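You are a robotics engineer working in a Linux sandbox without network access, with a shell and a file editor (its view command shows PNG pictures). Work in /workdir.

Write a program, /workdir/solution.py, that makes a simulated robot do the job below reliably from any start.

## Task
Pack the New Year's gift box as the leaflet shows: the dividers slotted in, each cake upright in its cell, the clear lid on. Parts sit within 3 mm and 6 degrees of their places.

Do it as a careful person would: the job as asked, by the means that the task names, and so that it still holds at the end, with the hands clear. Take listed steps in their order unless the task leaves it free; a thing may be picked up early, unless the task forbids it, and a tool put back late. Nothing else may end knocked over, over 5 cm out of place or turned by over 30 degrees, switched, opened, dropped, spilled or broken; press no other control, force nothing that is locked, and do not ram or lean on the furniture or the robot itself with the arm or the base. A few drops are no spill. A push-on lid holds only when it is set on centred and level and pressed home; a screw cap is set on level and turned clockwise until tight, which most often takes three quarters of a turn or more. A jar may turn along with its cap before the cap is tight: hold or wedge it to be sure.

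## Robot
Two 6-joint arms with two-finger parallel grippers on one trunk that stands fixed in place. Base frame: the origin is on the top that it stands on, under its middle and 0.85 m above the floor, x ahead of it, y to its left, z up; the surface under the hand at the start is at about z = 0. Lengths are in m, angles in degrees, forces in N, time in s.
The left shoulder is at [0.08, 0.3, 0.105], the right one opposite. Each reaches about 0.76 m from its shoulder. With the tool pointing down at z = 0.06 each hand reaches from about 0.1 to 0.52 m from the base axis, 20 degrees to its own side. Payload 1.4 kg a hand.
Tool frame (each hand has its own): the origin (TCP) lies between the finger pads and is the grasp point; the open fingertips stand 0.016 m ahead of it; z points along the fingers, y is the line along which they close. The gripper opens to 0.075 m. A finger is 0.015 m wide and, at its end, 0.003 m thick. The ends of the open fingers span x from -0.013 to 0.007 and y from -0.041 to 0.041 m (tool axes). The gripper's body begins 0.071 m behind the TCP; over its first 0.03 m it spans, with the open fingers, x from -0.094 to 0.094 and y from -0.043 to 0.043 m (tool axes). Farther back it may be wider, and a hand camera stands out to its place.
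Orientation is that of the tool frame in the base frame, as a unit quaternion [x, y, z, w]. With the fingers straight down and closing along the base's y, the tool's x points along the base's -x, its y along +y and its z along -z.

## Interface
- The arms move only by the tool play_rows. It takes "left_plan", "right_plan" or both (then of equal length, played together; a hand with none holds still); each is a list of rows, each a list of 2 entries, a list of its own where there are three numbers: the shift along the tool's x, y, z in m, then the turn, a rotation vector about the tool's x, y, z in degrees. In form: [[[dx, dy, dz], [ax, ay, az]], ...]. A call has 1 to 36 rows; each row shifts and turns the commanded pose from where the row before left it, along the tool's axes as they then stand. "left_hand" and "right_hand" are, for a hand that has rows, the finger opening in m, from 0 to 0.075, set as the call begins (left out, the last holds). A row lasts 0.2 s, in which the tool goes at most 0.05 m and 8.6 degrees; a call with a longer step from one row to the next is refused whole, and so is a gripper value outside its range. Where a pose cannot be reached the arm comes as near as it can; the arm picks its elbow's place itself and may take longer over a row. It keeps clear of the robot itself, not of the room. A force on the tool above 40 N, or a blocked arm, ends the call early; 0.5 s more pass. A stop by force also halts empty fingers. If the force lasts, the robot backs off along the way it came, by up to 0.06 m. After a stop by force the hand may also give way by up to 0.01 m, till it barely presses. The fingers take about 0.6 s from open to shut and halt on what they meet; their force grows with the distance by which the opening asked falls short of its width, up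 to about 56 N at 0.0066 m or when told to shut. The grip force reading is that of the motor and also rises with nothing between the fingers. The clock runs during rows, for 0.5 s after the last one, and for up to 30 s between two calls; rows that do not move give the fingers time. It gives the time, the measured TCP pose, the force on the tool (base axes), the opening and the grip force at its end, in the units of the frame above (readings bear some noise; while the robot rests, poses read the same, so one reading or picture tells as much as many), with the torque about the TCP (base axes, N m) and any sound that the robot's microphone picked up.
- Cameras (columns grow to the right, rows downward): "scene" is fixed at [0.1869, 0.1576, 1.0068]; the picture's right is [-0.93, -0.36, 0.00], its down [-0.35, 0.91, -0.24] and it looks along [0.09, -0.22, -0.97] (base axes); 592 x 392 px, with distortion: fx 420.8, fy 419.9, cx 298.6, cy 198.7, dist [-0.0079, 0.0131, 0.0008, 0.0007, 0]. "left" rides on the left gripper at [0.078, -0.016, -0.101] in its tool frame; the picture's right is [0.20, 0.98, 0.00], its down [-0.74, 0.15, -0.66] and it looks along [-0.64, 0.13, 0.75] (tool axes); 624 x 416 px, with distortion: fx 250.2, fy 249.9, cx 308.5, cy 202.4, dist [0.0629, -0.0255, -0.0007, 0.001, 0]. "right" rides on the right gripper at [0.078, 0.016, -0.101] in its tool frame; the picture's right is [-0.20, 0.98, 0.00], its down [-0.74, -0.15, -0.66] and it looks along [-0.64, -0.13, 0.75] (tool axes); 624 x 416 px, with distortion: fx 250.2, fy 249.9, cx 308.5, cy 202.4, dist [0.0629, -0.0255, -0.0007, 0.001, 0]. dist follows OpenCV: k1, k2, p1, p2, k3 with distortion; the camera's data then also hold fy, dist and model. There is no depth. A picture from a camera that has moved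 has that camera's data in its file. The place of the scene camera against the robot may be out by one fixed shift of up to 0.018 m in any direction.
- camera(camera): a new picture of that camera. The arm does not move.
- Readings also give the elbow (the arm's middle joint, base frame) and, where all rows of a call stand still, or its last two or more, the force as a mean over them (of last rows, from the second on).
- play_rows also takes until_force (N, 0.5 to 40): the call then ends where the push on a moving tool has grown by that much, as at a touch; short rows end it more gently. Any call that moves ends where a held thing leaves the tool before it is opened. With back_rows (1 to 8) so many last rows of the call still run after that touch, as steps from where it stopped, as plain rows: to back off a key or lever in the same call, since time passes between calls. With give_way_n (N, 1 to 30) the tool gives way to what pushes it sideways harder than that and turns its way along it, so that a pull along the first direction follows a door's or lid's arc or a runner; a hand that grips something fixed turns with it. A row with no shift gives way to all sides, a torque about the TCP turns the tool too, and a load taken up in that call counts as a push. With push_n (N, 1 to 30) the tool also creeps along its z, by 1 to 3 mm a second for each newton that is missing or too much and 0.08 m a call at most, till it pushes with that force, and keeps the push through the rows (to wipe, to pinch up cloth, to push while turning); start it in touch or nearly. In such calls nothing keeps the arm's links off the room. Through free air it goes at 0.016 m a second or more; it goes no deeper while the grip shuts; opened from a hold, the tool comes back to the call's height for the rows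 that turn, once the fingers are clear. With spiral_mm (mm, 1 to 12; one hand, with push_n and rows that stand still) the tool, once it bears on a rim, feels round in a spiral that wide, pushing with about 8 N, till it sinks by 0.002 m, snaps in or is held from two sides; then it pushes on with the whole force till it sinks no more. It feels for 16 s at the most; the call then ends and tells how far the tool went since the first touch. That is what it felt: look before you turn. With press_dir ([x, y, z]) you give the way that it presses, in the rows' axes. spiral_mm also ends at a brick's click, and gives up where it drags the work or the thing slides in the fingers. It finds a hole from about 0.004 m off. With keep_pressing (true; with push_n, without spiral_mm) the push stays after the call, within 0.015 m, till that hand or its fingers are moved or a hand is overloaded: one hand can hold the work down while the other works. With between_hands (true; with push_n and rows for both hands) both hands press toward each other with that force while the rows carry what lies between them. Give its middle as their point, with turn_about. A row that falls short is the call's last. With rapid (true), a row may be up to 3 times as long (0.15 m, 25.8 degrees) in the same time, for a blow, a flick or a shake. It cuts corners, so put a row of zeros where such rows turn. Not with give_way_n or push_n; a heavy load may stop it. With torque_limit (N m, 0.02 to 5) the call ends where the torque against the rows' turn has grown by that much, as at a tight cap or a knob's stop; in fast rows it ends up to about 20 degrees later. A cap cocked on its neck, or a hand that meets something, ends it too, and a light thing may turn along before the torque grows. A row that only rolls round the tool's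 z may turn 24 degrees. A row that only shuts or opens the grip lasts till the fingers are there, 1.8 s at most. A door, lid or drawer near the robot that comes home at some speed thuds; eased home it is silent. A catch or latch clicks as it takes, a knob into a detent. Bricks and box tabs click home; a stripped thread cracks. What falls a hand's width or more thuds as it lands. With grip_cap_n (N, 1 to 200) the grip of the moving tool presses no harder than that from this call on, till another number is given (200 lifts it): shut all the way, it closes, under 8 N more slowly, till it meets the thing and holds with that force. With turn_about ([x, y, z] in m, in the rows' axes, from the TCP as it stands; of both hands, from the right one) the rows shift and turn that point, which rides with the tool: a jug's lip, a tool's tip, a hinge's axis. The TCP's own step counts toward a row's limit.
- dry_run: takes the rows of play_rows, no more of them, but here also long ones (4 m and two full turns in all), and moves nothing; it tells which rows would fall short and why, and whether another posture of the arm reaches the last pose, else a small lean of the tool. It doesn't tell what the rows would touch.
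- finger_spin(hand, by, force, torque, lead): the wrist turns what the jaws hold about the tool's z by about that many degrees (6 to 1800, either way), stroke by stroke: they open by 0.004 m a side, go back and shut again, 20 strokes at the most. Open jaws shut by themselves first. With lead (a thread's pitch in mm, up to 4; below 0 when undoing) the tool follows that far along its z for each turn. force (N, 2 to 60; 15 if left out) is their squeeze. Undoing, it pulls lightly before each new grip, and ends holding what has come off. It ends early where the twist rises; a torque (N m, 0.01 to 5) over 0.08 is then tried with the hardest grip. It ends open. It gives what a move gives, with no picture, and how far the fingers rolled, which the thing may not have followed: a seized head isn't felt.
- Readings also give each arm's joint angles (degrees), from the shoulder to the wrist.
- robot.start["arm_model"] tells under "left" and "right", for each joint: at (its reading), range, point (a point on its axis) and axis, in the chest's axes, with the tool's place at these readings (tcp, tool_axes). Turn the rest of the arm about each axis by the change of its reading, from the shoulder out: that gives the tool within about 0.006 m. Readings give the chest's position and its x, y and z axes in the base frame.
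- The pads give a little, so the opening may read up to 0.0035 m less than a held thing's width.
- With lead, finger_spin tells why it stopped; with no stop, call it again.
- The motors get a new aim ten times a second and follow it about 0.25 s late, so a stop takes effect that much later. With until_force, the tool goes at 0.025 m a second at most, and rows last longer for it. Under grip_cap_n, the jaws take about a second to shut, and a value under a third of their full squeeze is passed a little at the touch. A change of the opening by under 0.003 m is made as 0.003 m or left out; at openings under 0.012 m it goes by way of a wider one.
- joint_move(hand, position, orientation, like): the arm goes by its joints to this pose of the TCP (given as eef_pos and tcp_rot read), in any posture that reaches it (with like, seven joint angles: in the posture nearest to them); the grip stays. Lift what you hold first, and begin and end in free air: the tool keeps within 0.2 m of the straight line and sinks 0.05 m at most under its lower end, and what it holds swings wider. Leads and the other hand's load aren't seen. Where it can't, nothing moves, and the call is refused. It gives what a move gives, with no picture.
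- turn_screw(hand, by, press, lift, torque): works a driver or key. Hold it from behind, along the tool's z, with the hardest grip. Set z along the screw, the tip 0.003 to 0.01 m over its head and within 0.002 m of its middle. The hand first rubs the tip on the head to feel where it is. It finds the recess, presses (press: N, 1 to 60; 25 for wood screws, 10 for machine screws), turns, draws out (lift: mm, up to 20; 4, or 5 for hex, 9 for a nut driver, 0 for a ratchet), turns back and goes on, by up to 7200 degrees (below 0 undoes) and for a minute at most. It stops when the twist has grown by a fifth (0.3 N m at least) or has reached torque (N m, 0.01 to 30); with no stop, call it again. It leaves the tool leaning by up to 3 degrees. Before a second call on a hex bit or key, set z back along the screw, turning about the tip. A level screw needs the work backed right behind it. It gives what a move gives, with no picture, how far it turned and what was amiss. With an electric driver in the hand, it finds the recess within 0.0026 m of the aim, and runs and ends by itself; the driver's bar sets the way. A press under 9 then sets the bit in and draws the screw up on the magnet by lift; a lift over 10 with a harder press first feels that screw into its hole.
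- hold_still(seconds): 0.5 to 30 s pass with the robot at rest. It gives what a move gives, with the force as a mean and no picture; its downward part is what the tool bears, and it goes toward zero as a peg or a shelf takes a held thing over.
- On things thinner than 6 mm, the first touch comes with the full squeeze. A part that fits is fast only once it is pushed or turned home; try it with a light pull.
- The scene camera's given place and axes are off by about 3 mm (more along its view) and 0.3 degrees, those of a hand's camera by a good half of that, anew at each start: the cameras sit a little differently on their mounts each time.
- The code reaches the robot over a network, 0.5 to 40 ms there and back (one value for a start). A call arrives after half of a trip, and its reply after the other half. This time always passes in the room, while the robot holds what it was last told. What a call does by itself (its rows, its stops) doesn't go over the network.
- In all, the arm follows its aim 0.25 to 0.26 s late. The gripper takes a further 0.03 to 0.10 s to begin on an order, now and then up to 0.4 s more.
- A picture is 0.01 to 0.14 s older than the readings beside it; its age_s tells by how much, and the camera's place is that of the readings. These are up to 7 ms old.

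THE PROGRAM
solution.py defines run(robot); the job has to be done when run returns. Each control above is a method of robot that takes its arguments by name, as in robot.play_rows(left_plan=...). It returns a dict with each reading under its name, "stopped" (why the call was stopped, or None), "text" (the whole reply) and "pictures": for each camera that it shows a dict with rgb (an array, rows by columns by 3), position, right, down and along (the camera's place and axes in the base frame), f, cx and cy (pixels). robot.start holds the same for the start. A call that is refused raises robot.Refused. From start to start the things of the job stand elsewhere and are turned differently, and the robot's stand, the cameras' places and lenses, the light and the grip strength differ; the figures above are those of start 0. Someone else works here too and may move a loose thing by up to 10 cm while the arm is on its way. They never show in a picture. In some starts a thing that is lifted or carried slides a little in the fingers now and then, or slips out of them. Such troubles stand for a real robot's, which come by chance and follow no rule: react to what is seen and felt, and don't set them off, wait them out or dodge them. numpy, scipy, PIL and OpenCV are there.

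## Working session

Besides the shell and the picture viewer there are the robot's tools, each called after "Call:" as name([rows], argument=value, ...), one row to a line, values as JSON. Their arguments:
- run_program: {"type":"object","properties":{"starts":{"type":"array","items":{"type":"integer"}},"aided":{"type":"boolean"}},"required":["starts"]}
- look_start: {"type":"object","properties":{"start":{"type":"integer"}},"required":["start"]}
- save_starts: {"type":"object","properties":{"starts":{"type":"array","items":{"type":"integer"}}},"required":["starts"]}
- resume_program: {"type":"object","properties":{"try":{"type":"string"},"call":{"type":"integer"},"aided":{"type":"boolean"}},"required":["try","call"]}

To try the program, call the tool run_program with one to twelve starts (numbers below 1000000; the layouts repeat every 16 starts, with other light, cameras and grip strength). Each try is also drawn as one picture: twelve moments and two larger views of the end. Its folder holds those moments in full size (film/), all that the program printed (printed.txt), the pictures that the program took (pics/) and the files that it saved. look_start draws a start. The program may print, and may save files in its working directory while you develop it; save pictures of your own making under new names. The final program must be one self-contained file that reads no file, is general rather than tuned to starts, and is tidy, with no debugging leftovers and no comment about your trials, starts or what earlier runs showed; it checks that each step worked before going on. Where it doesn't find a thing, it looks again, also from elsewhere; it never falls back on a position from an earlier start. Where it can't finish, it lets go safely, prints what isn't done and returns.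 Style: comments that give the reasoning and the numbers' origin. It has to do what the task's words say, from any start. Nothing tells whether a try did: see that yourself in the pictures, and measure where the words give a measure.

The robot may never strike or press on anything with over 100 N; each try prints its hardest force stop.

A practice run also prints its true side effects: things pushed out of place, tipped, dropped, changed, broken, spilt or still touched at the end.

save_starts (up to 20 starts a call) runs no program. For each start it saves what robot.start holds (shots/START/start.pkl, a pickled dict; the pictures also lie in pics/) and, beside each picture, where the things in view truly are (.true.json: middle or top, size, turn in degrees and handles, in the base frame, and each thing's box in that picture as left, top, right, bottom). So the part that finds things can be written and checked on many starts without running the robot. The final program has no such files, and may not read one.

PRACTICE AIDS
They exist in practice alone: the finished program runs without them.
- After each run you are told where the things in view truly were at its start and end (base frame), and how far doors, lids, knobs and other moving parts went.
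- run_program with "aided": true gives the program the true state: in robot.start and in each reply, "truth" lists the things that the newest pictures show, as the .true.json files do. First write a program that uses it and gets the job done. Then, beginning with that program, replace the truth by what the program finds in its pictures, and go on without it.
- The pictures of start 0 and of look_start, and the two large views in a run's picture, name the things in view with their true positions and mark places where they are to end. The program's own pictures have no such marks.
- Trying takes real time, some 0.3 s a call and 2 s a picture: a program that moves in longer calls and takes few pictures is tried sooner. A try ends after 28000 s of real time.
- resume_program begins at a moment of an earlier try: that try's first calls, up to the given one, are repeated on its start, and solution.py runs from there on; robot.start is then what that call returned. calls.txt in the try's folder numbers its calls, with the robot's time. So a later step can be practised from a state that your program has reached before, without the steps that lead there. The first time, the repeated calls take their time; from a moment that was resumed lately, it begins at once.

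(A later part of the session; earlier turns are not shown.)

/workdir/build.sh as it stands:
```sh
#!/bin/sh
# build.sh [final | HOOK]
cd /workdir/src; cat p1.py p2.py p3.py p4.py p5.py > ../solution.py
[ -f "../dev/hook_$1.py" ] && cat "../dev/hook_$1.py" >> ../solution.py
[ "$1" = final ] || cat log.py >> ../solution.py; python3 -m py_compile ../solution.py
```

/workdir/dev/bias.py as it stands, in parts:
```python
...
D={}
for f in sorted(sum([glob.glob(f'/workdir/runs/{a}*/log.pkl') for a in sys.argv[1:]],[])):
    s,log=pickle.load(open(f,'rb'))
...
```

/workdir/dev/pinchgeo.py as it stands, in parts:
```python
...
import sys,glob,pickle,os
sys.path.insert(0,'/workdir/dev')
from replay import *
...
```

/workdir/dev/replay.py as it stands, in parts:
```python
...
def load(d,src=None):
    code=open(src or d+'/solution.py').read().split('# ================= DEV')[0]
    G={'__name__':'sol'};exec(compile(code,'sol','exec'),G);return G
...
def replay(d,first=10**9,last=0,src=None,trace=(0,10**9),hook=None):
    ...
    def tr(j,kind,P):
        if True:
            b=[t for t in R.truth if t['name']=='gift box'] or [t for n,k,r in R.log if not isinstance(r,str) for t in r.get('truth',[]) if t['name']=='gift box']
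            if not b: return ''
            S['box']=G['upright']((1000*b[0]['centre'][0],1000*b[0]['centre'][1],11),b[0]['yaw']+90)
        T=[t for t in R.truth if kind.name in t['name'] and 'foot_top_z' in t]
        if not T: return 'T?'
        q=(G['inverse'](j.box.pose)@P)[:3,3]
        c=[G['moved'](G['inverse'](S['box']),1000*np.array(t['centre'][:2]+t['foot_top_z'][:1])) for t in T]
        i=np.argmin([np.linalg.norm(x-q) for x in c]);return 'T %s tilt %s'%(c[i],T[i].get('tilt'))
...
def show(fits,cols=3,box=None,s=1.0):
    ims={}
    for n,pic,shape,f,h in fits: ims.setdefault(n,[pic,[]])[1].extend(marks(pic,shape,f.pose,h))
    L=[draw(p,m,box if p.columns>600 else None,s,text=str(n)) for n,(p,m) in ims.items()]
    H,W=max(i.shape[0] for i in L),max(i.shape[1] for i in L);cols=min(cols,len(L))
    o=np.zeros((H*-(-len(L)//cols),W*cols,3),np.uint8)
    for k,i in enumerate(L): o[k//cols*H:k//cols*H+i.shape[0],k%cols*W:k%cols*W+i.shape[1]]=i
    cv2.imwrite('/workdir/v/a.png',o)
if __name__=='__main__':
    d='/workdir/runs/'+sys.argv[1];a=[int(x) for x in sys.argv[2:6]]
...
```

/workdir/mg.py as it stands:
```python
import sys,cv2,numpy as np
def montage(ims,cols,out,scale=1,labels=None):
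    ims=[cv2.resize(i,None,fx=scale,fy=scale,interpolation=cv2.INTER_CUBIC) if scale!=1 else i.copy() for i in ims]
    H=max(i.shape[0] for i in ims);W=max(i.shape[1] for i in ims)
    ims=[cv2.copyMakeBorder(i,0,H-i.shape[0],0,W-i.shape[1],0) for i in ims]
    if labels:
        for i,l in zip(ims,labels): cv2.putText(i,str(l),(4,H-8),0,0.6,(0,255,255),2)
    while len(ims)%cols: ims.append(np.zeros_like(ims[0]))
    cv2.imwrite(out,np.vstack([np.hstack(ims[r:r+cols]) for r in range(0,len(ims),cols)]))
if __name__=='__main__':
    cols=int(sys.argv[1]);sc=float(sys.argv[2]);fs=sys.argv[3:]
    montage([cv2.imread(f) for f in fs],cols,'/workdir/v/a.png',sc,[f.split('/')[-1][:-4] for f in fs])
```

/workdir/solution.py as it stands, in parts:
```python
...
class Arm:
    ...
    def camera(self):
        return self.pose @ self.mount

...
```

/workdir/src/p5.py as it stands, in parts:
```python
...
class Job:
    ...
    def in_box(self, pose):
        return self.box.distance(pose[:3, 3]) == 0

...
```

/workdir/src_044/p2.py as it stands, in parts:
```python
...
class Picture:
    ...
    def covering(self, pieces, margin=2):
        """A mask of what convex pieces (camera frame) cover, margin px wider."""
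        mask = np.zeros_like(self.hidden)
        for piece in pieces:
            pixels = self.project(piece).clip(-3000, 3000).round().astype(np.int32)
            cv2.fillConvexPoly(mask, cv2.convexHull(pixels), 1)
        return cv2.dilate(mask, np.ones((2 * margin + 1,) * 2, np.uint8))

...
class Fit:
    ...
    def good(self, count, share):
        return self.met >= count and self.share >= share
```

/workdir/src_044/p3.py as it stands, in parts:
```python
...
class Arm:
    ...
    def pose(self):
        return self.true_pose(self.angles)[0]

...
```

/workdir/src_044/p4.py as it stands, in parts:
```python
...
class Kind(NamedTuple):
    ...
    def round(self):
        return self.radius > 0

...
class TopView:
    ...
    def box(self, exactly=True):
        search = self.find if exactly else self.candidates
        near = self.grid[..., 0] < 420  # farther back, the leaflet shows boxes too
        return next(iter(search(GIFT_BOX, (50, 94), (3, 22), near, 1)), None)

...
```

```bash
cd /workdir && cat > dev/sitsacc.py <<'EOF'
"""sitsacc.py PREFIX... : estimates of sits against the truth"""
import sys,glob,pickle,os
sys.path.insert(0,'/workdir/dev')
from replay import *
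from multiprocessing import Pool
def one(d):
    out=[]
    def hook(G,R,S):
        J=G['Job'];s0=J.sits;f0=J.follow;l0=J.let_go
        def sits(s,arm,thing,goal):
            S['goal']=goal;S['k']=0
            try: return s0(s,arm,thing,goal)
            finally: S['goal']=None
        def truth(s,kind,q):
            b=[t for t in R.truth if t['name']=='gift box']
            T=[t for t in R.truth if kind.name in t['name'] and 'foot_top_z' in t]
            if not(b and T): return None
            B=G['inverse'](G['upright']((1000*b[0]['centre'][0],1000*b[0]['centre'][1],11),b[0]['yaw']+90))
            return min([G['moved'](B,1000*np.array(t['centre']))[:2] for t in T],key=lambda c:np.linalg.norm(c-q))
        def let(s,arm):
            if s.load:
                q=(G['inverse'](s.box.pose)@arm.pose@s.held)[:2,3];S['held']=(q,truth(s,s.load.kind,q))
            return l0(s,arm)
        def follow(s,arm,thing,doubt):
            r=f0(s,arm,thing,doubt)
            if r and S.get('goal') is not None:
                B=G['inverse'](s.box.pose);g=(B@S['goal'])[:2,3];q=(B@thing.pose)[:2,3];t=truth(s,thing.kind,q)
                if t is not None: out.append(dict(run=d[14:],kind=thing.kind.name,goal=g,est=q-g,true=t-g,cam=(B@arm.camera)[:3,3],tool=B@arm.pose,side=arm.side,k=S['k'],held=S.get('held'),n=R.n))
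                S['k']+=1
            return r
        J.sits=sits;J.follow=follow;J.let_go=let
    try: replay(d,trace=(1,0),hook=hook,src=os.environ.get('SRC'))
    except Exception as e: print(d,repr(e))
    return out
if __name__=='__main__':
    D=sorted(sum([glob.glob(f'/workdir/runs/{a}*') for a in sys.argv[1:]],[]))
    with Pool(2) as p: A=sum(p.map(one,D,1),[])
    pickle.dump(A,open('/tmp/sits.pkl','wb'));print(len(A))
EOF
export OMP_NUM_THREADS=1 OPENBLAS_NUM_THREADS=1; time python3 dev/sitsacc.py 034 044 047 048
```

```text
Still running in the background as job /tmp/bash_jobs.1000/45ae457458d2 (pid 9380).
```

```bash
cd /workdir && cat > dev/sitsan.py <<'EOF'
import pickle,numpy as np
np.set_printoptions(precision=2,suppress=True,linewidth=200)
A=pickle.load(open('/tmp/sits.pkl','rb'))
G={}
for a in A:
    if a['k']==0: G.setdefault((a['kind'][:6],*a['goal'].round().astype(int).tolist(),a['side'][0]),[]).append(a)
for k,v in G.items():
    if len(v)<3: continue
    e=np.array([a['est']-a['true'] for a in v]);t=np.array([a['true'] for a in v]);s=np.array([a['est'] for a in v])
    h=np.array([a['held'][0]-a['goal'] for a in v]);ht=np.array([a['true']+a['goal']-a['held'][1] for a in v if a['held'][1] is not None])
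    print(k,len(v),'err',e.mean(0),e.std(0),'est',s.mean(0),s.std(0),'true',t.mean(0),t.std(0),'held',h.std(0),'release',ht.mean(0),ht.std(0))
for n,f in(('cake',lambda a:'ca' in a['kind']),('lid',lambda a:a['kind']=='lid')):
    m=np.array([np.linalg.norm(a['est']) for a in A if a['k']==0 and f(a)]);print(n,len(m),np.histogram(m,[0,.5,1,1.3,1.5,1.7,1.9,2.1,9])[0])
EOF
python3 dev/sitsan.py
```

```text
('long d', 0, 0, 'r') 37 err [0.24 0.01] [0.46 0.59] est [ 0.45 -0.5 ] [0.2  0.51] true [ 0.21 -0.51] [0.55 0.5 ] held [0.2  0.48] release [0.24 0.02] [0.54 0.24]
('short ', 0, 44, 'r') 37 err [ 0.17 -0.25] [0.46 0.4 ] est [-0.17 -0.58] [0.45 0.18] true [-0.34 -0.32] [0.62 0.48] held [0.44 0.2 ] release [ 0.05 -0.05] [0.2  0.23]
('short ', 0, 0, 'r') 37 err [ 0.15 -0.17] [0.56 0.44] est [-0.18 -0.45] [0.37 0.21] true [-0.33 -0.28] [0.52 0.44] held [0.45 0.21] release [0.03 0.02] [0.16 0.16]
('short ', 0, -44, 'r') 37 err [ 0.08 -0.04] [0.63 0.37] est [-0.29 -0.34] [0.58 0.23] true [-0.37 -0.31] [0.45 0.46] held [0.4  0.25] release [ 0.   -0.06] [0.23 0.22]
('green ', 22, 66, 'l') 32 err [ 0.04 -0.12] [0.51 0.38] est [0.   0.31] [0.54 0.75] true [-0.04  0.43] [0.75 0.89] held [0.44 0.53] release [0.24 0.07] [0.42 0.69]
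('canele', 22, 22, 'l') 27 err [ 0.27 -0.32] [0.47 0.44] est [0.05 0.06] [0.65 0.68] true [-0.22  0.38] [0.87 0.81] held [0.55 0.49] release [ 0.12 -0.08] [0.51 0.45]
('strawb', 22, -22, 'r') 37 err [0.02 0.08] [0.38 0.43] est [0.02 0.05] [0.63 0.67] true [ 0.   -0.03] [0.8  0.77] held [0.4  0.48] release [ 0.19 -0.03] [0.41 0.35]
('canele', 22, -66, 'l') 19 err [-0.44  0.61] [0.59 0.37] est [0.21 0.15] [0.58 0.9 ] true [ 0.65 -0.46] [0.9  0.95] held [0.42 0.52] release [ 0.25 -0.13] [0.43 0.65]
('canele', -22, 66, 'l') 37 err [-0.19  0.13] [0.64 0.5 ] est [-0.06  0.4 ] [0.73 0.85] true [0.13 0.27] [0.98 0.99] held [0.53 0.6 ] release [0.25 0.23] [0.51 0.52]
('strawb', -22, 22, 'l') 33 err [-0.03 -0.04] [0.51 0.44] est [-0.26  0.27] [0.8  0.49] true [-0.24  0.31] [0.9  0.76] held [0.58 0.46] release [ 0.11 -0.06] [0.48 0.55]
('strawb', -22, 22, 'r') 6 err [-0.34  0.11] [0.19 0.33] est [-0.1   0.17] [0.72 0.76] true [0.24 0.06] [0.61 0.6 ] held [0.38 0.4 ] release [0.18 0.2 ] [0.36 0.36]
('canele', -22, -22, 'l') 35 err [-0.51  0.3 ] [0.62 0.67] est [0.18 0.05] [0.61 0.69] true [ 0.69 -0.25] [0.68 0.92] held [0.46 0.6 ] release [0.31 0.11] [0.53 0.64]
('green ', -22, -66, 'r') 37 err [0.08 0.32] [0.52 0.43] est [0.41 0.29] [0.88 0.45] true [ 0.34 -0.04] [0.93 0.56] held [0.52 0.41] release [0.16 0.01] [0.49 0.24]
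('lid', 0, 0, 'l') 33 err [-0.13 -0.04] [0.47 0.5 ] est [ 0.27 -0.17] [0.57 0.85] true [ 0.41 -0.12] [0.77 1.  ] held [0.77 0.93] release [0. 0.] [0. 0.]
('green ', 22, 66, 'r') 5 err [-0.3   0.12] [0.76 0.24] est [-0.58  0.1 ] [0.42 0.29] true [-0.28 -0.01] [0.97 0.43] held [0.36 0.37] release [0.2  0.04] [0.49 0.56]
('canele', 22, 22, 'r') 10 err [-0.05 -0.19] [0.34 0.34] est [-0.78 -0.49] [0.72 0.75] true [-0.73 -0.3 ] [0.84 0.71] held [0.46 0.37] release [0.54 0.49] [0.49 0.66]
('canele', 22, -66, 'r') 18 err [-0.57  0.04] [0.55 0.51] est [-0.48  0.05] [0.6  0.41] true [0.08 0.  ] [0.73 0.68] held [0.51 0.31] release [0.14 0.25] [0.38 0.4 ]
('lid', 0, 0, 'r') 3 err [-0.54 -0.26] [0.29 0.64] est [-0.15 -0.52] [0.19 0.4 ] true [ 0.39 -0.26] [0.42 0.51] held [0.1  0.39] release [0.33 0.06] [0.46 0.09]
('canele', -22, -22, 'r') 3 err [-0.53 -0.26] [0.18 0.26] est [-0.29 -0.83] [0.76 0.89] true [ 0.24 -0.57] [0.79 0.96] held [0.06 0.19] release [-0.26 -0.39] [0.37 0.55]
cake 300 [ 71 117  50  24  16  12   5   5]
lid 36 [ 3 15 10  6  1  1  0  0]
```

```bash
cd /workdir && cat > dev/canfit.py <<'EOF'
"""refit caneles with other profiles; error along the view"""
import sys,glob,pickle,os
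sys.path.insert(0,'/workdir/dev')
from replay import *
from multiprocessing import Pool
PR=[[(16.3,1.2),(14.2,31.7),(13,36.1)],[(16.3,1.2),(14.2,31.7),(13,35.3)],[(16.3,1.2),(14.2,31.7),(12.4,36.1)],[(16.3,1.2),(14.5,31.7),(13,36.1)],[(16.3,1.2),(14.5,31.7),(12.4,36.1)]]
def one(d):
    out=[]
    def hook(G,R,S):
        J=G['Job'];f0=J.follow;F=G['Fit'];i0=F.__init__
        SH=[G['Shape']('brown',[G['lathe'](p)]) for p in PR]
        def init(s,*a,**k): S['args']=a;i0(s,*a,**k)
        F.__init__=init
        def follow(s,arm,thing,doubt):
            p0=thing.pose.copy();r=f0(s,arm,thing,doubt)
            b=[t for t in R.truth if t['name']=='gift box'];T=[t for t in R.truth if 'canele' in t['name']]
            if r and thing.kind.name=='canele' and b and T and s.in_box(thing.pose):
                pic,sh,guess,cov,hid=S['args'];B=G['inverse'](s.box.pose)
                BT=G['inverse'](G['upright']((1000*b[0]['centre'][0],1000*b[0]['centre'][1],11),b[0]['yaw']+90))
                q=(B@thing.pose)[:2,3];t=min([G['moved'](BT,1000*np.array(t['centre']))[:2] for t in T],key=lambda c:np.linalg.norm(c-q))
                u=q-(B@arm.camera)[:2,3];u/=np.linalg.norm(u);row=[]
                for sh in SH:
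                    f=F(pic,sh,guess,cov,hid);e=G['moved'](B@p0,f.change[:3])[:2]-t;row.append((e@u,u[0]*e[1]-u[1]*e[0],f.met,f.share))
                out.append((d,q,row))
            return r
        J.follow=follow
    try: replay(d,trace=(1,0),hook=hook)
    except Exception as e: print(d,repr(e))
    return out
if __name__=='__main__':
    D=sorted(sum([glob.glob(f'/workdir/runs/{a}*') for a in sys.argv[1:]],[]))
    with Pool(2) as p: A=sum(p.map(one,D,1),[])
    pickle.dump(A,open('/tmp/can.pkl','wb'));X=np.array([a[2] for a in A]);np.set_printoptions(precision=2);print(len(X));print(np.c_[X.mean(0),X.std(0)])
EOF
export OMP_NUM_THREADS=1 OPENBLAS_NUM_THREADS=1; time python3 dev/canfit.py 047 048
```

```text
93
[[-0.31 -0.06 37.74  0.8   0.8   0.44 10.51  0.11]
 [ 0.5  -0.07 38.31  0.8   0.77  0.45 10.48  0.11]
 [ 0.45 -0.08 38.53  0.8   1.21  0.45 10.64  0.11]
 [-0.15 -0.02 38.92  0.81  0.75  0.44  9.78  0.09]
 [ 0.43 -0.04 39.6   0.81  0.76  0.44  9.74  0.09]]
real	6m9.788s
user	11m31.681s
sys	0m14.671s
```

```bash
cd /workdir && python3 - <<'EOF'
import pickle,numpy as np
np.set_printoptions(precision=1,suppress=True,linewidth=200)
A=pickle.load(open('/tmp/can.pkl','rb'))
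for d,q,r in A:
    r=np.array(r)
    if abs(r[[0,3],0]).max()>1.3: print(d[14:],q,r[:,0],r[:,2],r[0,3].round(2))
X=np.array([a[2] for a in A]);print(np.percentile(X[:,:,0],[0,5,25,50,75,95,100],axis=0).T)
S=pickle.load(open('/tmp/sits.pkl','rb'))
for a in S:
    if np.linalg.norm(a['true'])>2.3: print(a['run'],a['n'],a['kind'],a['goal'],a['k'],'est',a['est'],'true',a['true'],'held',a['held'][0]-a['goal'],a['held'][1]-a['goal'])
EOF
```

```text
047_start1083 [ 22.3 -65.5] [-1.3 -0.3 -0.7 -0.8 -0.3] [46. 45. 46. 40. 41.] 0.9
047_start301 [-21.5  66.6] [-1.3 -0.7 -0.4 -1.2 -0.3] [31. 30. 31. 33. 34.] 0.76
047_start304 [-22.7  66.6] [-1.4 -0.6 -0.3 -1.1 -0.5] [34. 36. 36. 42. 40.] 0.87
047_start305 [-21.1 -20.9] [-1.8 -1.2 -1.2 -1.2 -1. ] [21. 22. 19. 21. 18.] 0.91
048_start506363 [ 22.8 -66. ] [-1.3 -0.3 -0.8 -1.  -0.4] [46. 43. 42. 44. 43.] 0.98
048_start506363 [-21.4 -21.9] [-1.5 -0.6 -0.9 -1.3 -0.8] [30. 28. 28. 27. 28.] 0.88
048_start671208 [-20.5  66.5] [2.9 3.4 9.4 2.9 2.9] [31. 31. 32. 46. 47.] 0.41
048_start671208 [-20.7 -22.6] [1.5 2.3 2.1 1.6 2.1] [20. 28. 31. 22. 29.] 0.49
048_start912306 [ 21.3 -65.8] [-1.3 -0.2 -0.9 -0.9 -0.5] [49. 48. 51. 50. 49.] 0.92
048_start912306 [-21.5  66.1] [-1.  -0.8  0.1 -1.4 -0.3] [27. 28. 28. 32. 34.] 0.63
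048_start912306 [-23.5 -22. ] [-1.6 -0.7 -1.1 -1.5 -0.9] [19. 20. 19. 25. 26.] 0.73
048_start99047 [ 21.9 -66.3] [-1.7 -0.5 -1.2 -1.3 -0.8] [44. 47. 49. 46. 51.] 0.81
048_start99047 [-22.  -22.1] [-1.4 -0.4 -0.6 -1.  -0.4] [23. 25. 26. 34. 30.] 0.82
[[-1.8 -1.4 -0.9 -0.5  0.3  0.9  2.9]
 [-1.2 -0.6 -0.1  0.4  1.   1.7  3.4]
 [-1.2 -0.8 -0.2  0.2  1.   1.6  9.4]
 [-1.5 -1.2 -0.7 -0.3  0.3  1.   2.9]
 [-1.  -0.5 -0.1  0.2  1.   1.7  2.9]]
034_start201 404 strawberry cake [-22.  22.] 0 est [-2.3  1.1] true [-2.1  1.2] held [-0.7  0.8] [-1.1  1.1]
034_start201 406 strawberry cake [-22.  22.] 1 est [-2.3  0.9] true [-2.1  1.2] held [-0.7  0.8] [-1.1  1.1]
034_start201 408 strawberry cake [-22.  22.] 2 est [-2.5  1. ] true [-2.1  1.2] held [-0.7  0.8] [-1.1  1.1]
034_start205 453 canele [-22. -22.] 0 est [ 0.3 -1. ] true [ 1.7 -1.6] held [ 0.4 -0.9] [ 0.6 -0.8]
034_start210 446 strawberry cake [-22.  22.] 0 est [-2.1  0.4] true [-2.1  1. ] held [-1.4  0.1] [-2.1  1. ]
034_start210 448 strawberry cake [-22.  22.] 1 est [-2.1  0.3] true [-2.1  1. ] held [-1.4  0.1] [-2.1  1. ]
034_start210 450 strawberry cake [-22.  22.] 2 est [-2.1  0.2] true [-2.1  1. ] held [-1.4  0.1] [-2.1  1. ]
034_start211 360 canele [-22.  66.] 0 est [-1.  -0.9] true [-1.7 -1.8] held [-0.6 -0.7] [-1.7 -1.8]
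034_start212 307 canele [-22.  66.] 0 est [-1.3  1.4] true [-2.5  2.4] held [-0.8  1. ] [-2.5  1.4]
034_start212 309 canele [-22.  66.] 1 est [-1.7  1.6] true [-2.5  2.4] held [-0.8  1. ] [-2.5  1.4]
034_start212 311 canele [-22.  66.] 2 est [-1.7  1.8] true [-2.5  2.4] held [-0.8  1. ] [-2.5  1.4]
044_start1083 304 canele [ 22. -66.] 0 est [ 1.4 -1.1] true [ 2.5 -1.4] held [ 1.  -0.1] [ 2.5 -1.4]
044_start1083 306 canele [ 22. -66.] 1 est [ 1.2 -0.7] true [ 2.5 -1.4] held [ 1.  -0.1] [ 2.5 -1.4]
044_start1083 752 green tea cake [-22. -66.] 0 est [ 1.7 -0.3] true [ 2.5 -1.1] held [ 0.7 -0.6] [ 1.5 -1. ]
044_start1083 754 green tea cake [-22. -66.] 1 est [ 1.8 -0.3] true [ 2.5 -1.1] held [ 0.7 -0.6] [ 1.5 -1. ]
048_start128474 444 lid [0. 0.] 0 est [ 0.8 -1. ] true [ 1.9 -2.1] held [ 0.2 -0.8] [ 1.9 -2.1]
048_start350905 260 canele [ 22. -66.] 0 est [ 0.9 -1.6] true [ 1.1 -2.3] held [ 1.  -0.6] [ 1.1 -2.3]
048_start350905 262 canele [ 22. -66.] 1 est [ 1.3 -1.4] true [ 1.1 -2.3] held [ 1.  -0.6] [ 1.1 -2.3]
048_start506363 272 canele [ 22. -66.] 0 est [0.8 0. ] true [ 2.6 -0.4] held [ 0.4 -0. ] [ 1.5 -1.3]
048_start671208 381 canele [-22.  66.] 0 est [-1.1  2.8] true [-0.8  2.3] held [-0.6  1.2] [-2.   1.4]
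048_start671208 385 canele [-22.  66.] 1 est [1.5 0.5] true [-0.8  2.3] held [-0.6  1.2] [-2.   1.4]
```

```bash
cd /workdir && BOX="(220,60,400,230)" S=2.6 COLS=3 python3 dev/replay.py 048_start671208 345 386 345 386 | cut -c1-150 | grep -v "> \|fingers\| go "
```

```text
350 load False box [-21.7 66.4 8.9 0.2 0.2 -62.3] held [-1 0.1 44 ] T [-22.1 66.2 9 ] tilt 1 103/111 0/0 15/28
356 load False box [-20.8 64.9 6.3 0.2 -0.2 -62.2] held [-1 0.1 44 ] T [-21.2 65.1 6 ] tilt 1 104/113 0/0 10/35
362 load False box [-21.2 64.9 6.2 0.1 -0.2 -62.2] held [-1 0.1 44 ] T [-22.2 65.2 7 ] tilt 1 105/111 0/0 12/32
368 load False box [-21.4 65 6.2 0.1 -0.2 -62.2] held [-1 0.1 44 ] T [-22.2 65.2 7 ] tilt 1 108/112 0/0 13/33
374 load False box [-22.7 67.6 6.7 0.1 0.4 -62.2] held [-1 0.1 44 ] T [-23 67.3 7 ] tilt 1 99/105 0/0 14/41
381 thing True [-23.1 68.8 5.2 0 0 -62.2] T [-22.8 68.3 5 ] tilt 0 112/118 49/77
383 thing False [-23.1 68.8 5.2 0 0 -62.2] T [-22.8 68.3 5 ] tilt 0 80/89 24/62
385 thing True [-20.5 66.5 5.1 0 0 -62.2] T [-22.8 68.3 5 ] tilt 0 91/97 31/76
```

View /workdir/v/a.png

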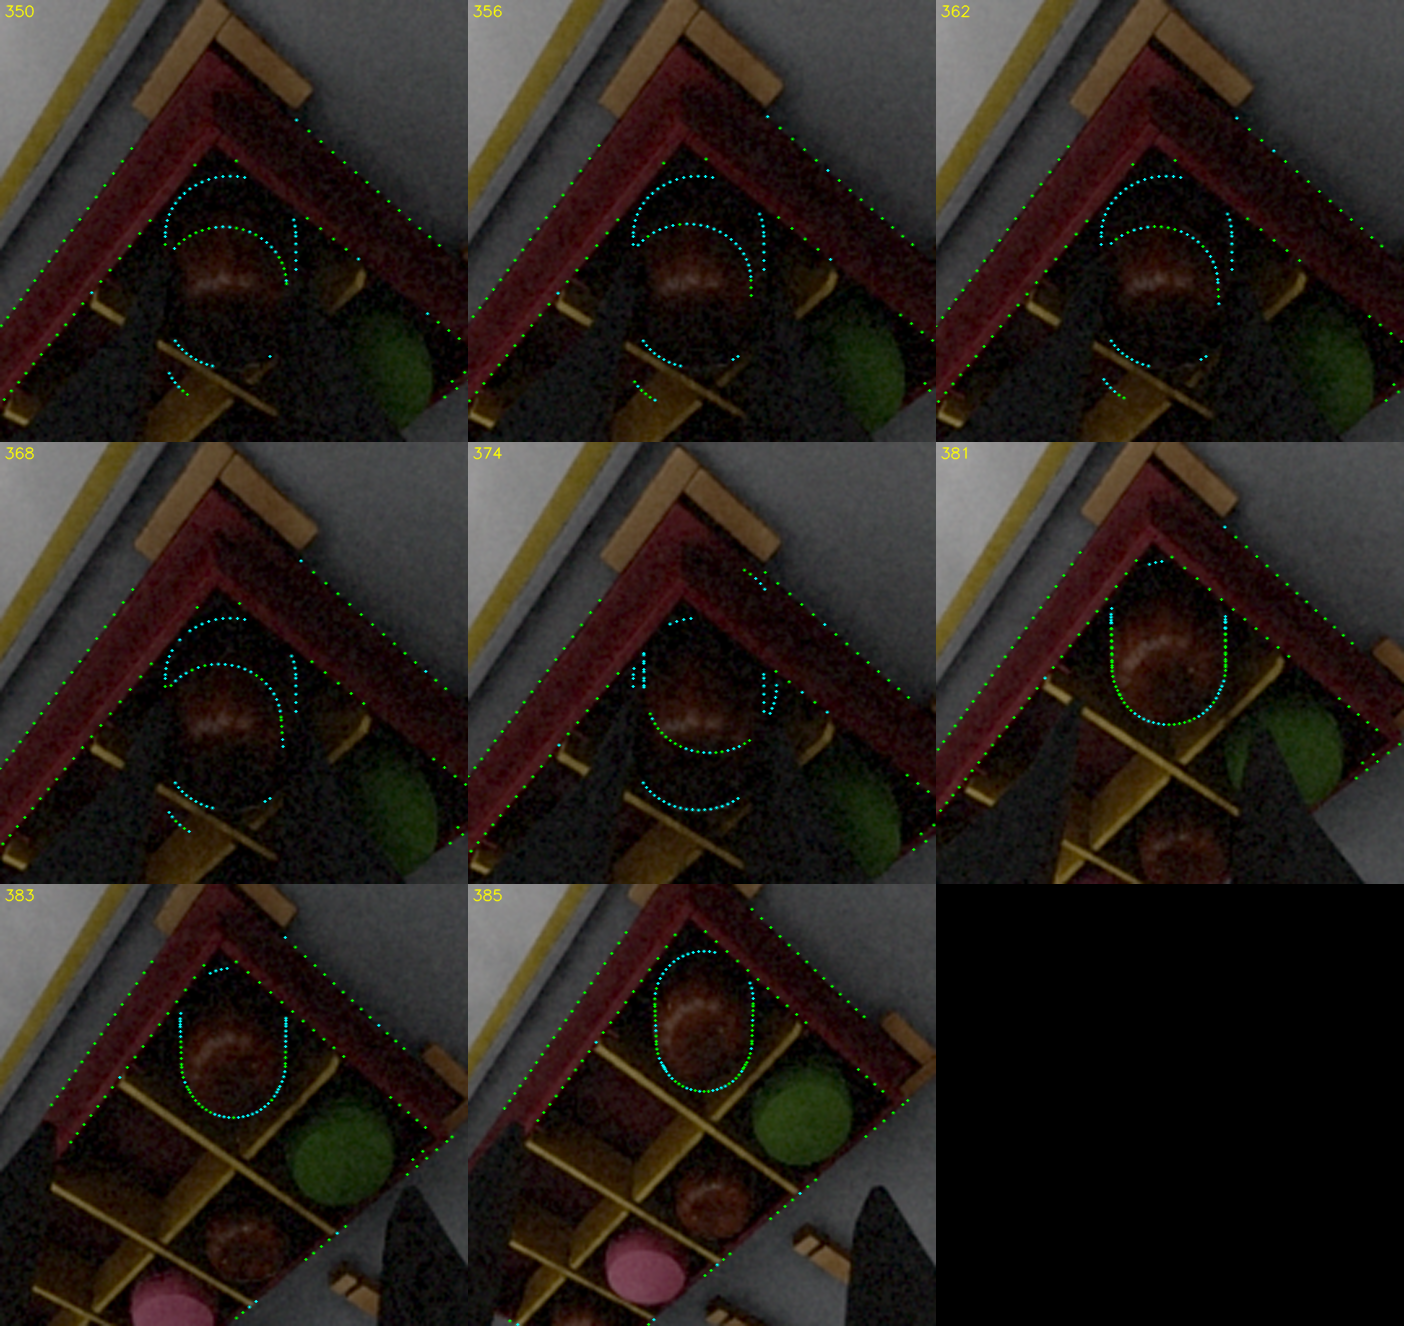

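```bash
cd /workdir && python3 - <<'EOF'
import pickle,glob,os,numpy as np,cv2
for d in sorted(glob.glob('runs/04[478]_*')+glob.glob('runs/03[0-4]_*')):
    s,log=pickle.load(open(d+'/log.pkl','rb'))
    F=[f for f in sorted(glob.glob(d+'/pics/*.png'),key=lambda f:int(os.path.basename(f).split('_')[0])) if not os.path.basename(f).startswith('000')]
    k=0;idx={}
    for i,(n,kk,r) in enumerate(log):
        if isinstance(r,dict) and r.get('pictures'): idx[i]=k;k+=len(r['pictures'])
    P=[i for i in idx if i+1 in idx and log[i][1]==log[i+1][1]]
    if not P or len(F)<k: continue
    i=P[0];a,b=(cv2.imread(F[idx[j]]).astype(np.float32) for j in(i,i+1))
    D=cv2.GaussianBlur(a-b,(0,0),.7)[370:410,200:400];m=a[370:410,200:400].mean()
    print(d[5:].ljust(16),len(log),log[i][1]['camera'][0],'median %.0f body %.0f'%(np.median(a),m),'noise raw %.1f blur %.2f chroma %.2f'%((a-b)[370:410,200:400].std()/1.41,D.std()/1.41,(D[...,2]-D[...,1]).std()/1.41))
EOF
```

```text
030_start101     482 l median 102 body 17 noise raw 1.2 blur 1.06 chroma 0.30
030_start102     450 r median 77 body 17 noise raw 0.9 blur 0.74 chroma 0.31
030_start103     487 l median 141 body 36 noise raw 1.5 blur 1.20 chroma 0.49
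030_start104     485 l median 121 body 27 noise raw 2.5 blur 1.56 chroma 0.92
031_start105     477 l median 104 body 17 noise raw 0.8 blur 0.48 chroma 0.33
031_start106     472 l median 123 body 22 noise raw 1.6 blur 1.12 chroma 0.60
031_start107     470 l median 119 body 24 noise raw 0.9 blur 0.66 chroma 0.32
031_start108     473 l median 119 body 31 noise raw 0.8 blur 0.54 chroma 0.34
031_start109     476 l median 110 body 29 noise raw 1.4 blur 0.95 chroma 0.52
031_start110     490 l median 109 body 18 noise raw 1.5 blur 1.29 chroma 0.35
031_start111     506 l median 125 body 30 noise raw 1.1 blur 0.80 chroma 0.42
031_start112     488 r median 122 body 29 noise raw 1.9 blur 1.26 chroma 0.73
032_start113     497 l median 122 body 30 noise raw 1.5 blur 1.18 chroma 0.45
032_start114     497 l median 91 body 23 noise raw 2.8 blur 1.78 chroma 1.08
032_start115     520 l median 116 body 26 noise raw 1.0 blur 0.68 chroma 0.36
032_start116     518 l median 93 body 14 noise raw 1.5 blur 0.99 chroma 0.60
032_start117     550 l median 121 body 32 noise raw 1.0 blur 0.62 chroma 0.39
032_start118     482 l median 126 body 31 noise raw 2.0 blur 1.25 chroma 0.79
032_start119     480 l median 112 body 27 noise raw 1.5 blur 0.99 chroma 0.60
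032_start120     463 l median 103 body 20 noise raw 1.8 blur 1.37 chroma 0.61
032_start121     453 l median 105 body 20 noise raw 1.0 blur 0.65 chroma 0.42
032_start122     534 r median 83 body 18 noise raw 1.7 blur 1.35 chroma 0.55
032_start123     512 r median 83 body 18 noise raw 1.7 blur 1.19 chroma 0.60
032_start124     503 l median 120 body 30 noise raw 1.2 blur 0.81 chroma 0.44
033_start124     744 r median 82 body 24 noise raw 0.7 blur 0.43 chroma 0.30
033_start125     878 l median 105 body 25 noise raw 2.5 blur 1.58 chroma 0.96
034_start201     566 l median 94 body 19 noise raw 1.3 blur 0.79 chroma 0.48
034_start202     7 s median 99 body 84 noise raw 1.2 blur 0.76 chroma 0.48
034_start203     465 l median 108 body 26 noise raw 0.8 blur 0.46 chroma 0.31
034_start204     466 l median 129 body 32 noise raw 2.1 blur 1.54 chroma 0.70
034_start205     521 r median 75 body 17 noise raw 1.2 blur 0.79 chroma 0.47
034_start206     464 l median 108 body 23 noise raw 2.1 blur 1.30 chroma 0.81
034_start207     496 l median 115 body 24 noise raw 1.8 blur 1.11 chroma 0.68
034_start208     471 r median 125 body 27 noise raw 1.2 blur 0.86 chroma 0.45
034_start209     510 r median 70 body 15 noise raw 1.7 blur 1.05 chroma 0.65
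034_start210     702 l median 114 body 30 noise raw 1.4 blur 0.98 chroma 0.49
034_start211     504 l median 112 body 25 noise raw 2.4 blur 2.13 chroma 0.51
044_start1038    485 l median 107 body 23 noise raw 1.2 blur 0.96 chroma 0.41
044_start1083    801 r median 91 body 36 noise raw 1.0 blur 0.84 chroma 0.31
044_start1141    434 s median 121 body 128 noise raw 1.9 blur 1.18 chroma 0.78
044_start202     466 l median 106 body 20 noise raw 1.0 blur 0.64 chroma 0.37
044_start210     436 s median 127 body 199 noise raw 2.1 blur 1.32 chroma 0.88
044_start212     462 s median 124 body 162 noise raw 1.7 blur 1.06 chroma 0.70
047_start1083    487 l median 126 body 26 noise raw 1.3 blur 1.13 chroma 0.30
047_start301     470 s median 125 body 165 noise raw 1.0 blur 0.63 chroma 0.42
047_start302     468 s median 141 body 187 noise raw 0.8 blur 0.48 chroma 0.32
047_start303     431 s median 138 body 197 noise raw 0.9 blur 0.56 chroma 0.38
047_start304     491 s median 138 body 169 noise raw 2.3 blur 1.40 chroma 0.93
047_start305     429 s median 129 body 192 noise raw 1.2 blur 0.77 chroma 0.49
047_start306     442 s median 118 body 152 noise raw 2.7 blur 1.74 chroma 1.06
047_start307     467 s median 133 body 180 noise raw 2.0 blur 1.24 chroma 0.79
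048_start128474  446 l median 96 body 17 noise raw 2.3 blur 1.73 chroma 0.73
048_start17733   423 s median 126 body 182 noise raw 1.8 blur 1.13 chroma 0.72
048_start263780  566 s median 129 body 169 noise raw 0.9 blur 0.54 chroma 0.37
048_start350905  432 s median 117 body 157 noise raw 0.8 blur 0.49 chroma 0.34
048_start400019  454 s median 134 body 173 noise raw 1.4 blur 0.91 chroma 0.56
048_start506363  443 s median 109 body 175 noise raw 2.3 blur 1.46 chroma 0.89
048_start58241   441 s median 125 body 157 noise raw 1.3 blur 0.78 chroma 0.50
048_start671208  522 s median 136 body 181 noise raw 1.7 blur 1.07 chroma 0.71
048_start734112  465 s median 143 body 162 noise raw 3.3 blur 2.21 chroma 0.96
048_start845622  467 s median 125 body 172 noise raw 1.2 blur 0.77 chroma 0.52
048_start912306  433 s median 120 body 162 noise raw 1.2 blur 0.72 chroma 0.49
048_start99047   443 s median 132 body 172 noise raw 1.5 blur 0.93 chroma 0.53
```

```bash
cd /workdir && sed -n 378,388p runs/048_start671208/calls.txt | cut -c1-120; python3 - <<'EOF'
import pickle
s,log=pickle.load(open('runs/048_start671208/log.pkl','rb'))
calls=[(i+1,n,k) for i,(n,k,r) in enumerate(log) if 380<=i<460]
S=[a['n'] for a in pickle.load(open('/tmp/sits.pkl','rb')) if a['run']=='048_start671208' and a['kind']=='canele'];print(S)
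calls=[c for c in calls if c[0]<=max(S)]
open('solution.py','w').write('''import numpy as np,pickle
def run(robot):
    out={}
    for i,n,k in %r:
        if i in %r: out[i]=[robot.camera(**k)['pictures'][k['camera']]['rgb'] for _ in range(9)]
        elif n!='camera': getattr(robot,n)(**k)
    pickle.dump(out,open('frames.pkl','wb'))
'''%(calls,S+[383]))
EOF
```

```text
378 438.6 s play_rows
379 439.5 s play_rows
380 441.9 s play_rows
381 441.9 s camera
382 443.4 s play_rows
383 443.4 s camera
384 444.9 s play_rows
385 444.9 s camera
386 449.2 s play_rows
387 449.2 s camera
388 450.9 s joint_move
[219, 303, 381, 385, 446]
```

Call:
resume_program(try="048_start671208", call=380)

```text
start 671208: the program ran to its end; ended at 516 s after 79 calls; force stops 0; side effects: none; picture: runs/049_start671208/film.png
truly, at the start (base frame, m): long divider middle [0.48, -0.06, 0.025], turned -83.0 degrees; short divider middle [0.448, -0.064, 0.025], turned -83.0 degrees; short divider middle [0.417, -0.068, 0.025], turned -83.0 degrees; short divider middle [0.385, -0.072, 0.025], turned -83.0 degrees; green tea cake middle [0.234, 0.188, 0.03], turned 7.0 degrees; canele middle [0.354, 0.266, 0.03], turned 7.0 degrees; strawberry cake middle [0.534, -0.089, 0.03], turned 7.0 degrees; canele middle [0.29, 0.258, 0.03], turned 7.0 degrees; canele middle [0.361, 0.203, 0.03], turned 7.0 degrees; strawberry cake middle [0.226, 0.25, 0.03], turned 7.0 degrees; canele middle [0.298, 0.196, 0.03], turned 7.0 degrees; green tea cake middle [0.524, -0.009, 0.03], turned 7.0 degrees; gift box lid middle [0.473, 0.181, 0.044], turned -83.0 degrees; rusk pouch middle [0.396, -0.272, 0.011], turned -85.0 degrees; shop scale tare button middle [0.35, 0.403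, 0.064], slid to -0.0 (shut 0.0, open 0.002); rusk pouch middle [0.41, -0.386, 0.011], turned -80.0 degrees
truly, at the end (base frame, m): long divider middle [0.299, -0.068, 0.03], turned -83.0 degrees; short divider middle [0.304, -0.112, 0.03], turned 7.0 degrees; short divider middle [0.299, -0.069, 0.03], turned -173.0 degrees; short divider middle [0.293, -0.025, 0.03], turned -173.0 degrees; green tea cake middle [0.312, 0.001, 0.035], turned -11.0 degrees; canele middle [0.281, -0.093, 0.035], turned -47.0 degrees; strawberry cake middle [0.324, -0.086, 0.035], turned 23.0 degrees; canele middle [0.268, -0.003, 0.035], turned -40.0 degrees; canele middle [0.33, -0.131, 0.035], turned -32.0 degrees; strawberry cake middle [0.274, -0.049, 0.035], turned -60.0 degrees; canele middle [0.317, -0.042, 0.035], turned -22.0 degrees; green tea cake middle [0.524, -0.009, 0.03], turned 7.0 degrees; gift box lid middle [0.473, 0.181, 0.044], turned -83.0 degrees; gift box middle [0.299, -0.068, 0.025], turned -83.0 degrees; gift packing tray middle [0.383, 0.044, 0.011], turned -83.0 degrees; rusk pouch middle [0.41, -0.386, 0.011], turned -80.0 degrees
truly, parts that move: shop scale tare button slides from 0 (shut) to 2 (open) mm: -0 at the start, -0 to -0 on the way, -0 at the end
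```

```bash
cd /workdir && ./build.sh && cat > dev/darkfit.py <<'EOF'
import sys,pickle
sys.path.insert(0,'/workdir/dev')
from replay import *
FR=pickle.load(open('runs/049_start671208/frames.pkl','rb'));K={}
def hook(G,R,S):
    J=G['Job'];f0=J.follow;F=G['Fit'];i0=F.__init__
    def init(s,*a,**k): S['args']=a;i0(s,*a,**k)
    F.__init__=init
    def follow(s,arm,thing,doubt):
        p0=thing.pose.copy();r=f0(s,arm,thing,doubt)
        if R.n in FR:
            pic,sh,guess,cov,hid=S['args'];K[R.n]=(R.last['pictures'][arm.side],guess,cov,hid|pic.hidden,G['inverse'](s.box.pose)@p0)
        return r
    J.follow=follow
replay('/workdir/runs/048_start671208',trace=(446,446),hook=hook)
pickle.dump(K,open('/tmp/dark.pkl','wb'))
EOF
python3 dev/darkfit.py; cat > dev/darkfit2.py <<'EOF'
import sys,pickle
sys.path.insert(0,'/workdir/dev')
from replay import *
FR=pickle.load(open('runs/049_start671208/frames.pkl','rb'));K=pickle.load(open('/tmp/dark.pkl','rb'));G=load('.')
sh=G['Shape']('brown',[G['lathe']([(16.3,1.2),(14.5,31.7),(12.9,36.1)])]);fits=[]
for n,(data,guess,cov,hid,P) in K.items():
    row=[]
    for a,b in((0,1),(1,2),(2,3),(3,4),(0,4),(4,8),(0,9)):
        pic=G['Picture'](dict(data,rgb=np.mean(FR[n][a:b],0)));f=G['Fit'](pic,sh,guess,cov,hid)
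        row.append('%d:%s%d/%d'%(b-a,G['moved'](P,f.change[:3])[:2],f.met,f.due))
    fits.append((n,pic,sh,f,hid));print(n,*row);pic.rgb*=2.5
show(fits,4,(230,70,380,220),2.6)
EOF
python3 dev/darkfit2.py
```

```text
446 thing True [-20.7 -22.6 5 0 0 -67.4] T [-21.8 -21.5 5 ] tilt 0 85/95 20/41
446 > step green tea cake 
446 > survey green tea cake 
446 > park right
446 > park left
381 1:[-22.9  68.5]28/59 1:[-22.8  68.2]33/71 1:[-22.4  67.8]33/65 1:[-22.5  67.9]28/63 4:[-22.6  68.2]37/63 4:[-22.6  68.1]37/64 9:[-22.6  68.2]41/63
383 1:[-22.8  68.5]33/77 1:[-22.7  68.1]36/86 1:[-22.9  68. ]37/84 1:[-22.8  67.8]29/83 4:[-22.9  68.4]36/77 4:[-23.2  68.5]37/83 9:[-22.2  67.5]42/89
385 1:[-23.1  68.5]32/74 1:[-22.3  67.9]46/88 1:[-20.6  65.5]37/92 1:[-22.6  68.4]38/82 4:[-16.8  60.9]38/92 4:[-16.6  60.3]39/92 9:[-16.6  60.5]43/92
446 1:[-22.5 -20.2]31/42 1:[-22.3 -20.4]24/42 1:[-22.1 -20.9]27/41 1:[-22.3 -20.9]31/41 4:[-22.3 -20.6]32/42 4:[-22.3 -20.7]30/41 9:[-22.2 -20.7]31/42
```

View /workdir/v/a.png

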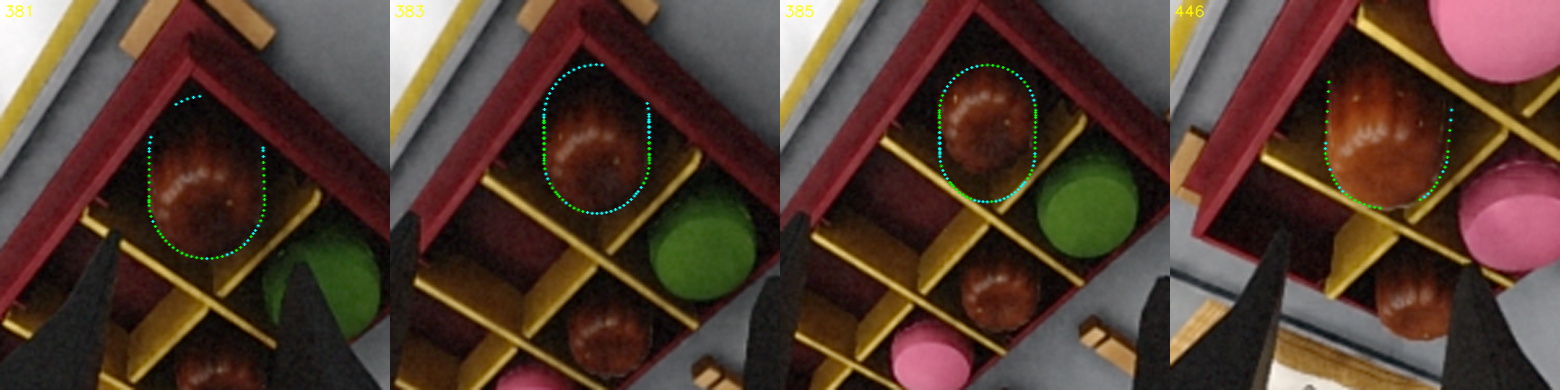

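```bash
cd /workdir && cat > dev/cancache.py <<'EOF'
"""cache the in-box looks at caneles"""
import sys,glob,pickle,os
sys.path.insert(0,'/workdir/dev')
from replay import *
from multiprocessing import Pool
def one(d):
    out=[]
    def hook(G,R,S):
        J=G['Job'];f0=J.follow;F=G['Fit'];i0=F.__init__
        def init(s,*a,**k): S['args']=a;i0(s,*a,**k)
        F.__init__=init
        def follow(s,arm,thing,doubt):
            p0=thing.pose.copy();r=f0(s,arm,thing,doubt)
            b=[t for t in R.truth if t['name']=='gift box'];T=[t for t in R.truth if 'canele' in t['name']]
            if thing.kind.name=='canele' and b and T and s.in_box(thing.pose):
                pic,sh,guess,cov,hid=S['args'];B=G['inverse'](s.box.pose)
                BT=G['inverse'](G['upright']((1000*b[0]['centre'][0],1000*b[0]['centre'][1],11),b[0]['yaw']+90))
                q=(B@thing.pose)[:2,3];t=min([G['moved'](BT,1000*np.array(t['centre']))[:2] for t in T],key=lambda c:np.linalg.norm(c-q))
                out.append(dict(run=d[14:],n=R.n,data=R.last['pictures'][arm.side],guess=guess,cov=cov-G['spread'](doubt,doubt,0,0,0,0),hid=hid|pic.hidden,P=B@p0,true=t,cam=(B@arm.camera)[:3,3]))
            return r
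        J.follow=follow
    try: replay(d,trace=(1,0),hook=hook)
    except Exception as e: print(d,repr(e))
    return out
if __name__=='__main__':
    D=sorted(sum([glob.glob(f'/workdir/runs/{a}*') for a in sys.argv[1:]],[]))
    with Pool(2) as p: A=sum(p.map(one,D,1),[])
    pickle.dump(A,open('/tmp/cancache.pkl','wb'));print(len(A))
EOF
cat > dev/canfit2.py <<'EOF'
import sys,pickle
sys.path.insert(0,'/workdir/dev')
from replay import *
A=pickle.load(open('/tmp/cancache.pkl','rb'));G=load('.');np.set_printoptions(precision=2)
sh=G['Shape']('brown',[G['lathe']([(16.3,1.2),(14.5,31.7),(12.9,36.1)])])
for a in A: a['pic']=G['Picture'](a['data'])
for zmax in(0,6,14):
  for doubt in(2,7):
    X=[]
    for a in A:
        pic=a['pic'];hid=a['hid']
        if zmax: hid=hid|pic.covering([G['moved'](a['guess'],sh.points[sh.points[:,2]<zmax])])
        f=G['Fit'](pic,sh,a['guess'],a['cov']+G['spread'](doubt,doubt,0,0,0,0),hid)
        e=G['moved'](a['P'],f.change[:3])[:2]-a['true'];u=a['true']-a['cam'][:2];u/=np.linalg.norm(u)
        X.append((e@u,u[0]*e[1]-u[1]*e[0],f.met,f.share,f.good(15,.4)))
    X=np.array(X);g=X[:,4]>0;m=np.hypot(*X[g,:2].T)
    print(zmax,doubt,'bad',(~g).sum(),'mean',X[g,:4].mean(0),'sd',X[g,:2].std(0),'worst',np.sort(m)[-5:],'least met',np.sort(X[:,2])[:4])
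EOF
export OMP_NUM_THREADS=1 OPENBLAS_NUM_THREADS=1; python3 dev/cancache.py 034 044 047 048 && python3 dev/canfit2.py
```

```text
Still running in the background as job /tmp/bash_jobs.1000/b4ea8d5ffa5f (pid 9744).
```

```bash
cd /workdir && cat /tmp/bash_jobs.1000/b4ea8d5ffa5f/stdout | tail -7
```

```text
171
0 2 bad 0 mean [ 0.01 -0.06 38.8   0.81] sd [0.66 0.49] worst [1.61 1.63 1.67 1.77 1.82] least met [18. 19. 20. 20.]
0 7 bad 1 mean [ 0.13 -0.06 38.76  0.81] sd [1.01 0.49] worst [1.61 1.83 1.9  2.24 9.66] least met [18. 20. 21. 22.]
6 2 bad 0 mean [ 0.   -0.06 34.61  0.83] sd [0.67 0.48] worst [1.61 1.63 1.7  1.73 1.83] least met [18. 18. 19. 21.]
6 7 bad 0 mean [ 0.08 -0.06 34.62  0.83] sd [0.72 0.49] worst [1.6  1.62 1.86 1.88 3.19] least met [18. 19. 21. 21.]
14 2 bad 2 mean [ 0.03 -0.07 32.34  0.84] sd [0.67 0.48] worst [1.6  1.66 1.71 1.76 1.83] least met [13. 14. 15. 17.]
14 7 bad 0 mean [ 0.11 -0.06 32.18  0.83] sd [0.73 0.48] worst [1.64 1.68 1.84 1.98 3.51] least met [15. 16. 17. 17.]
```

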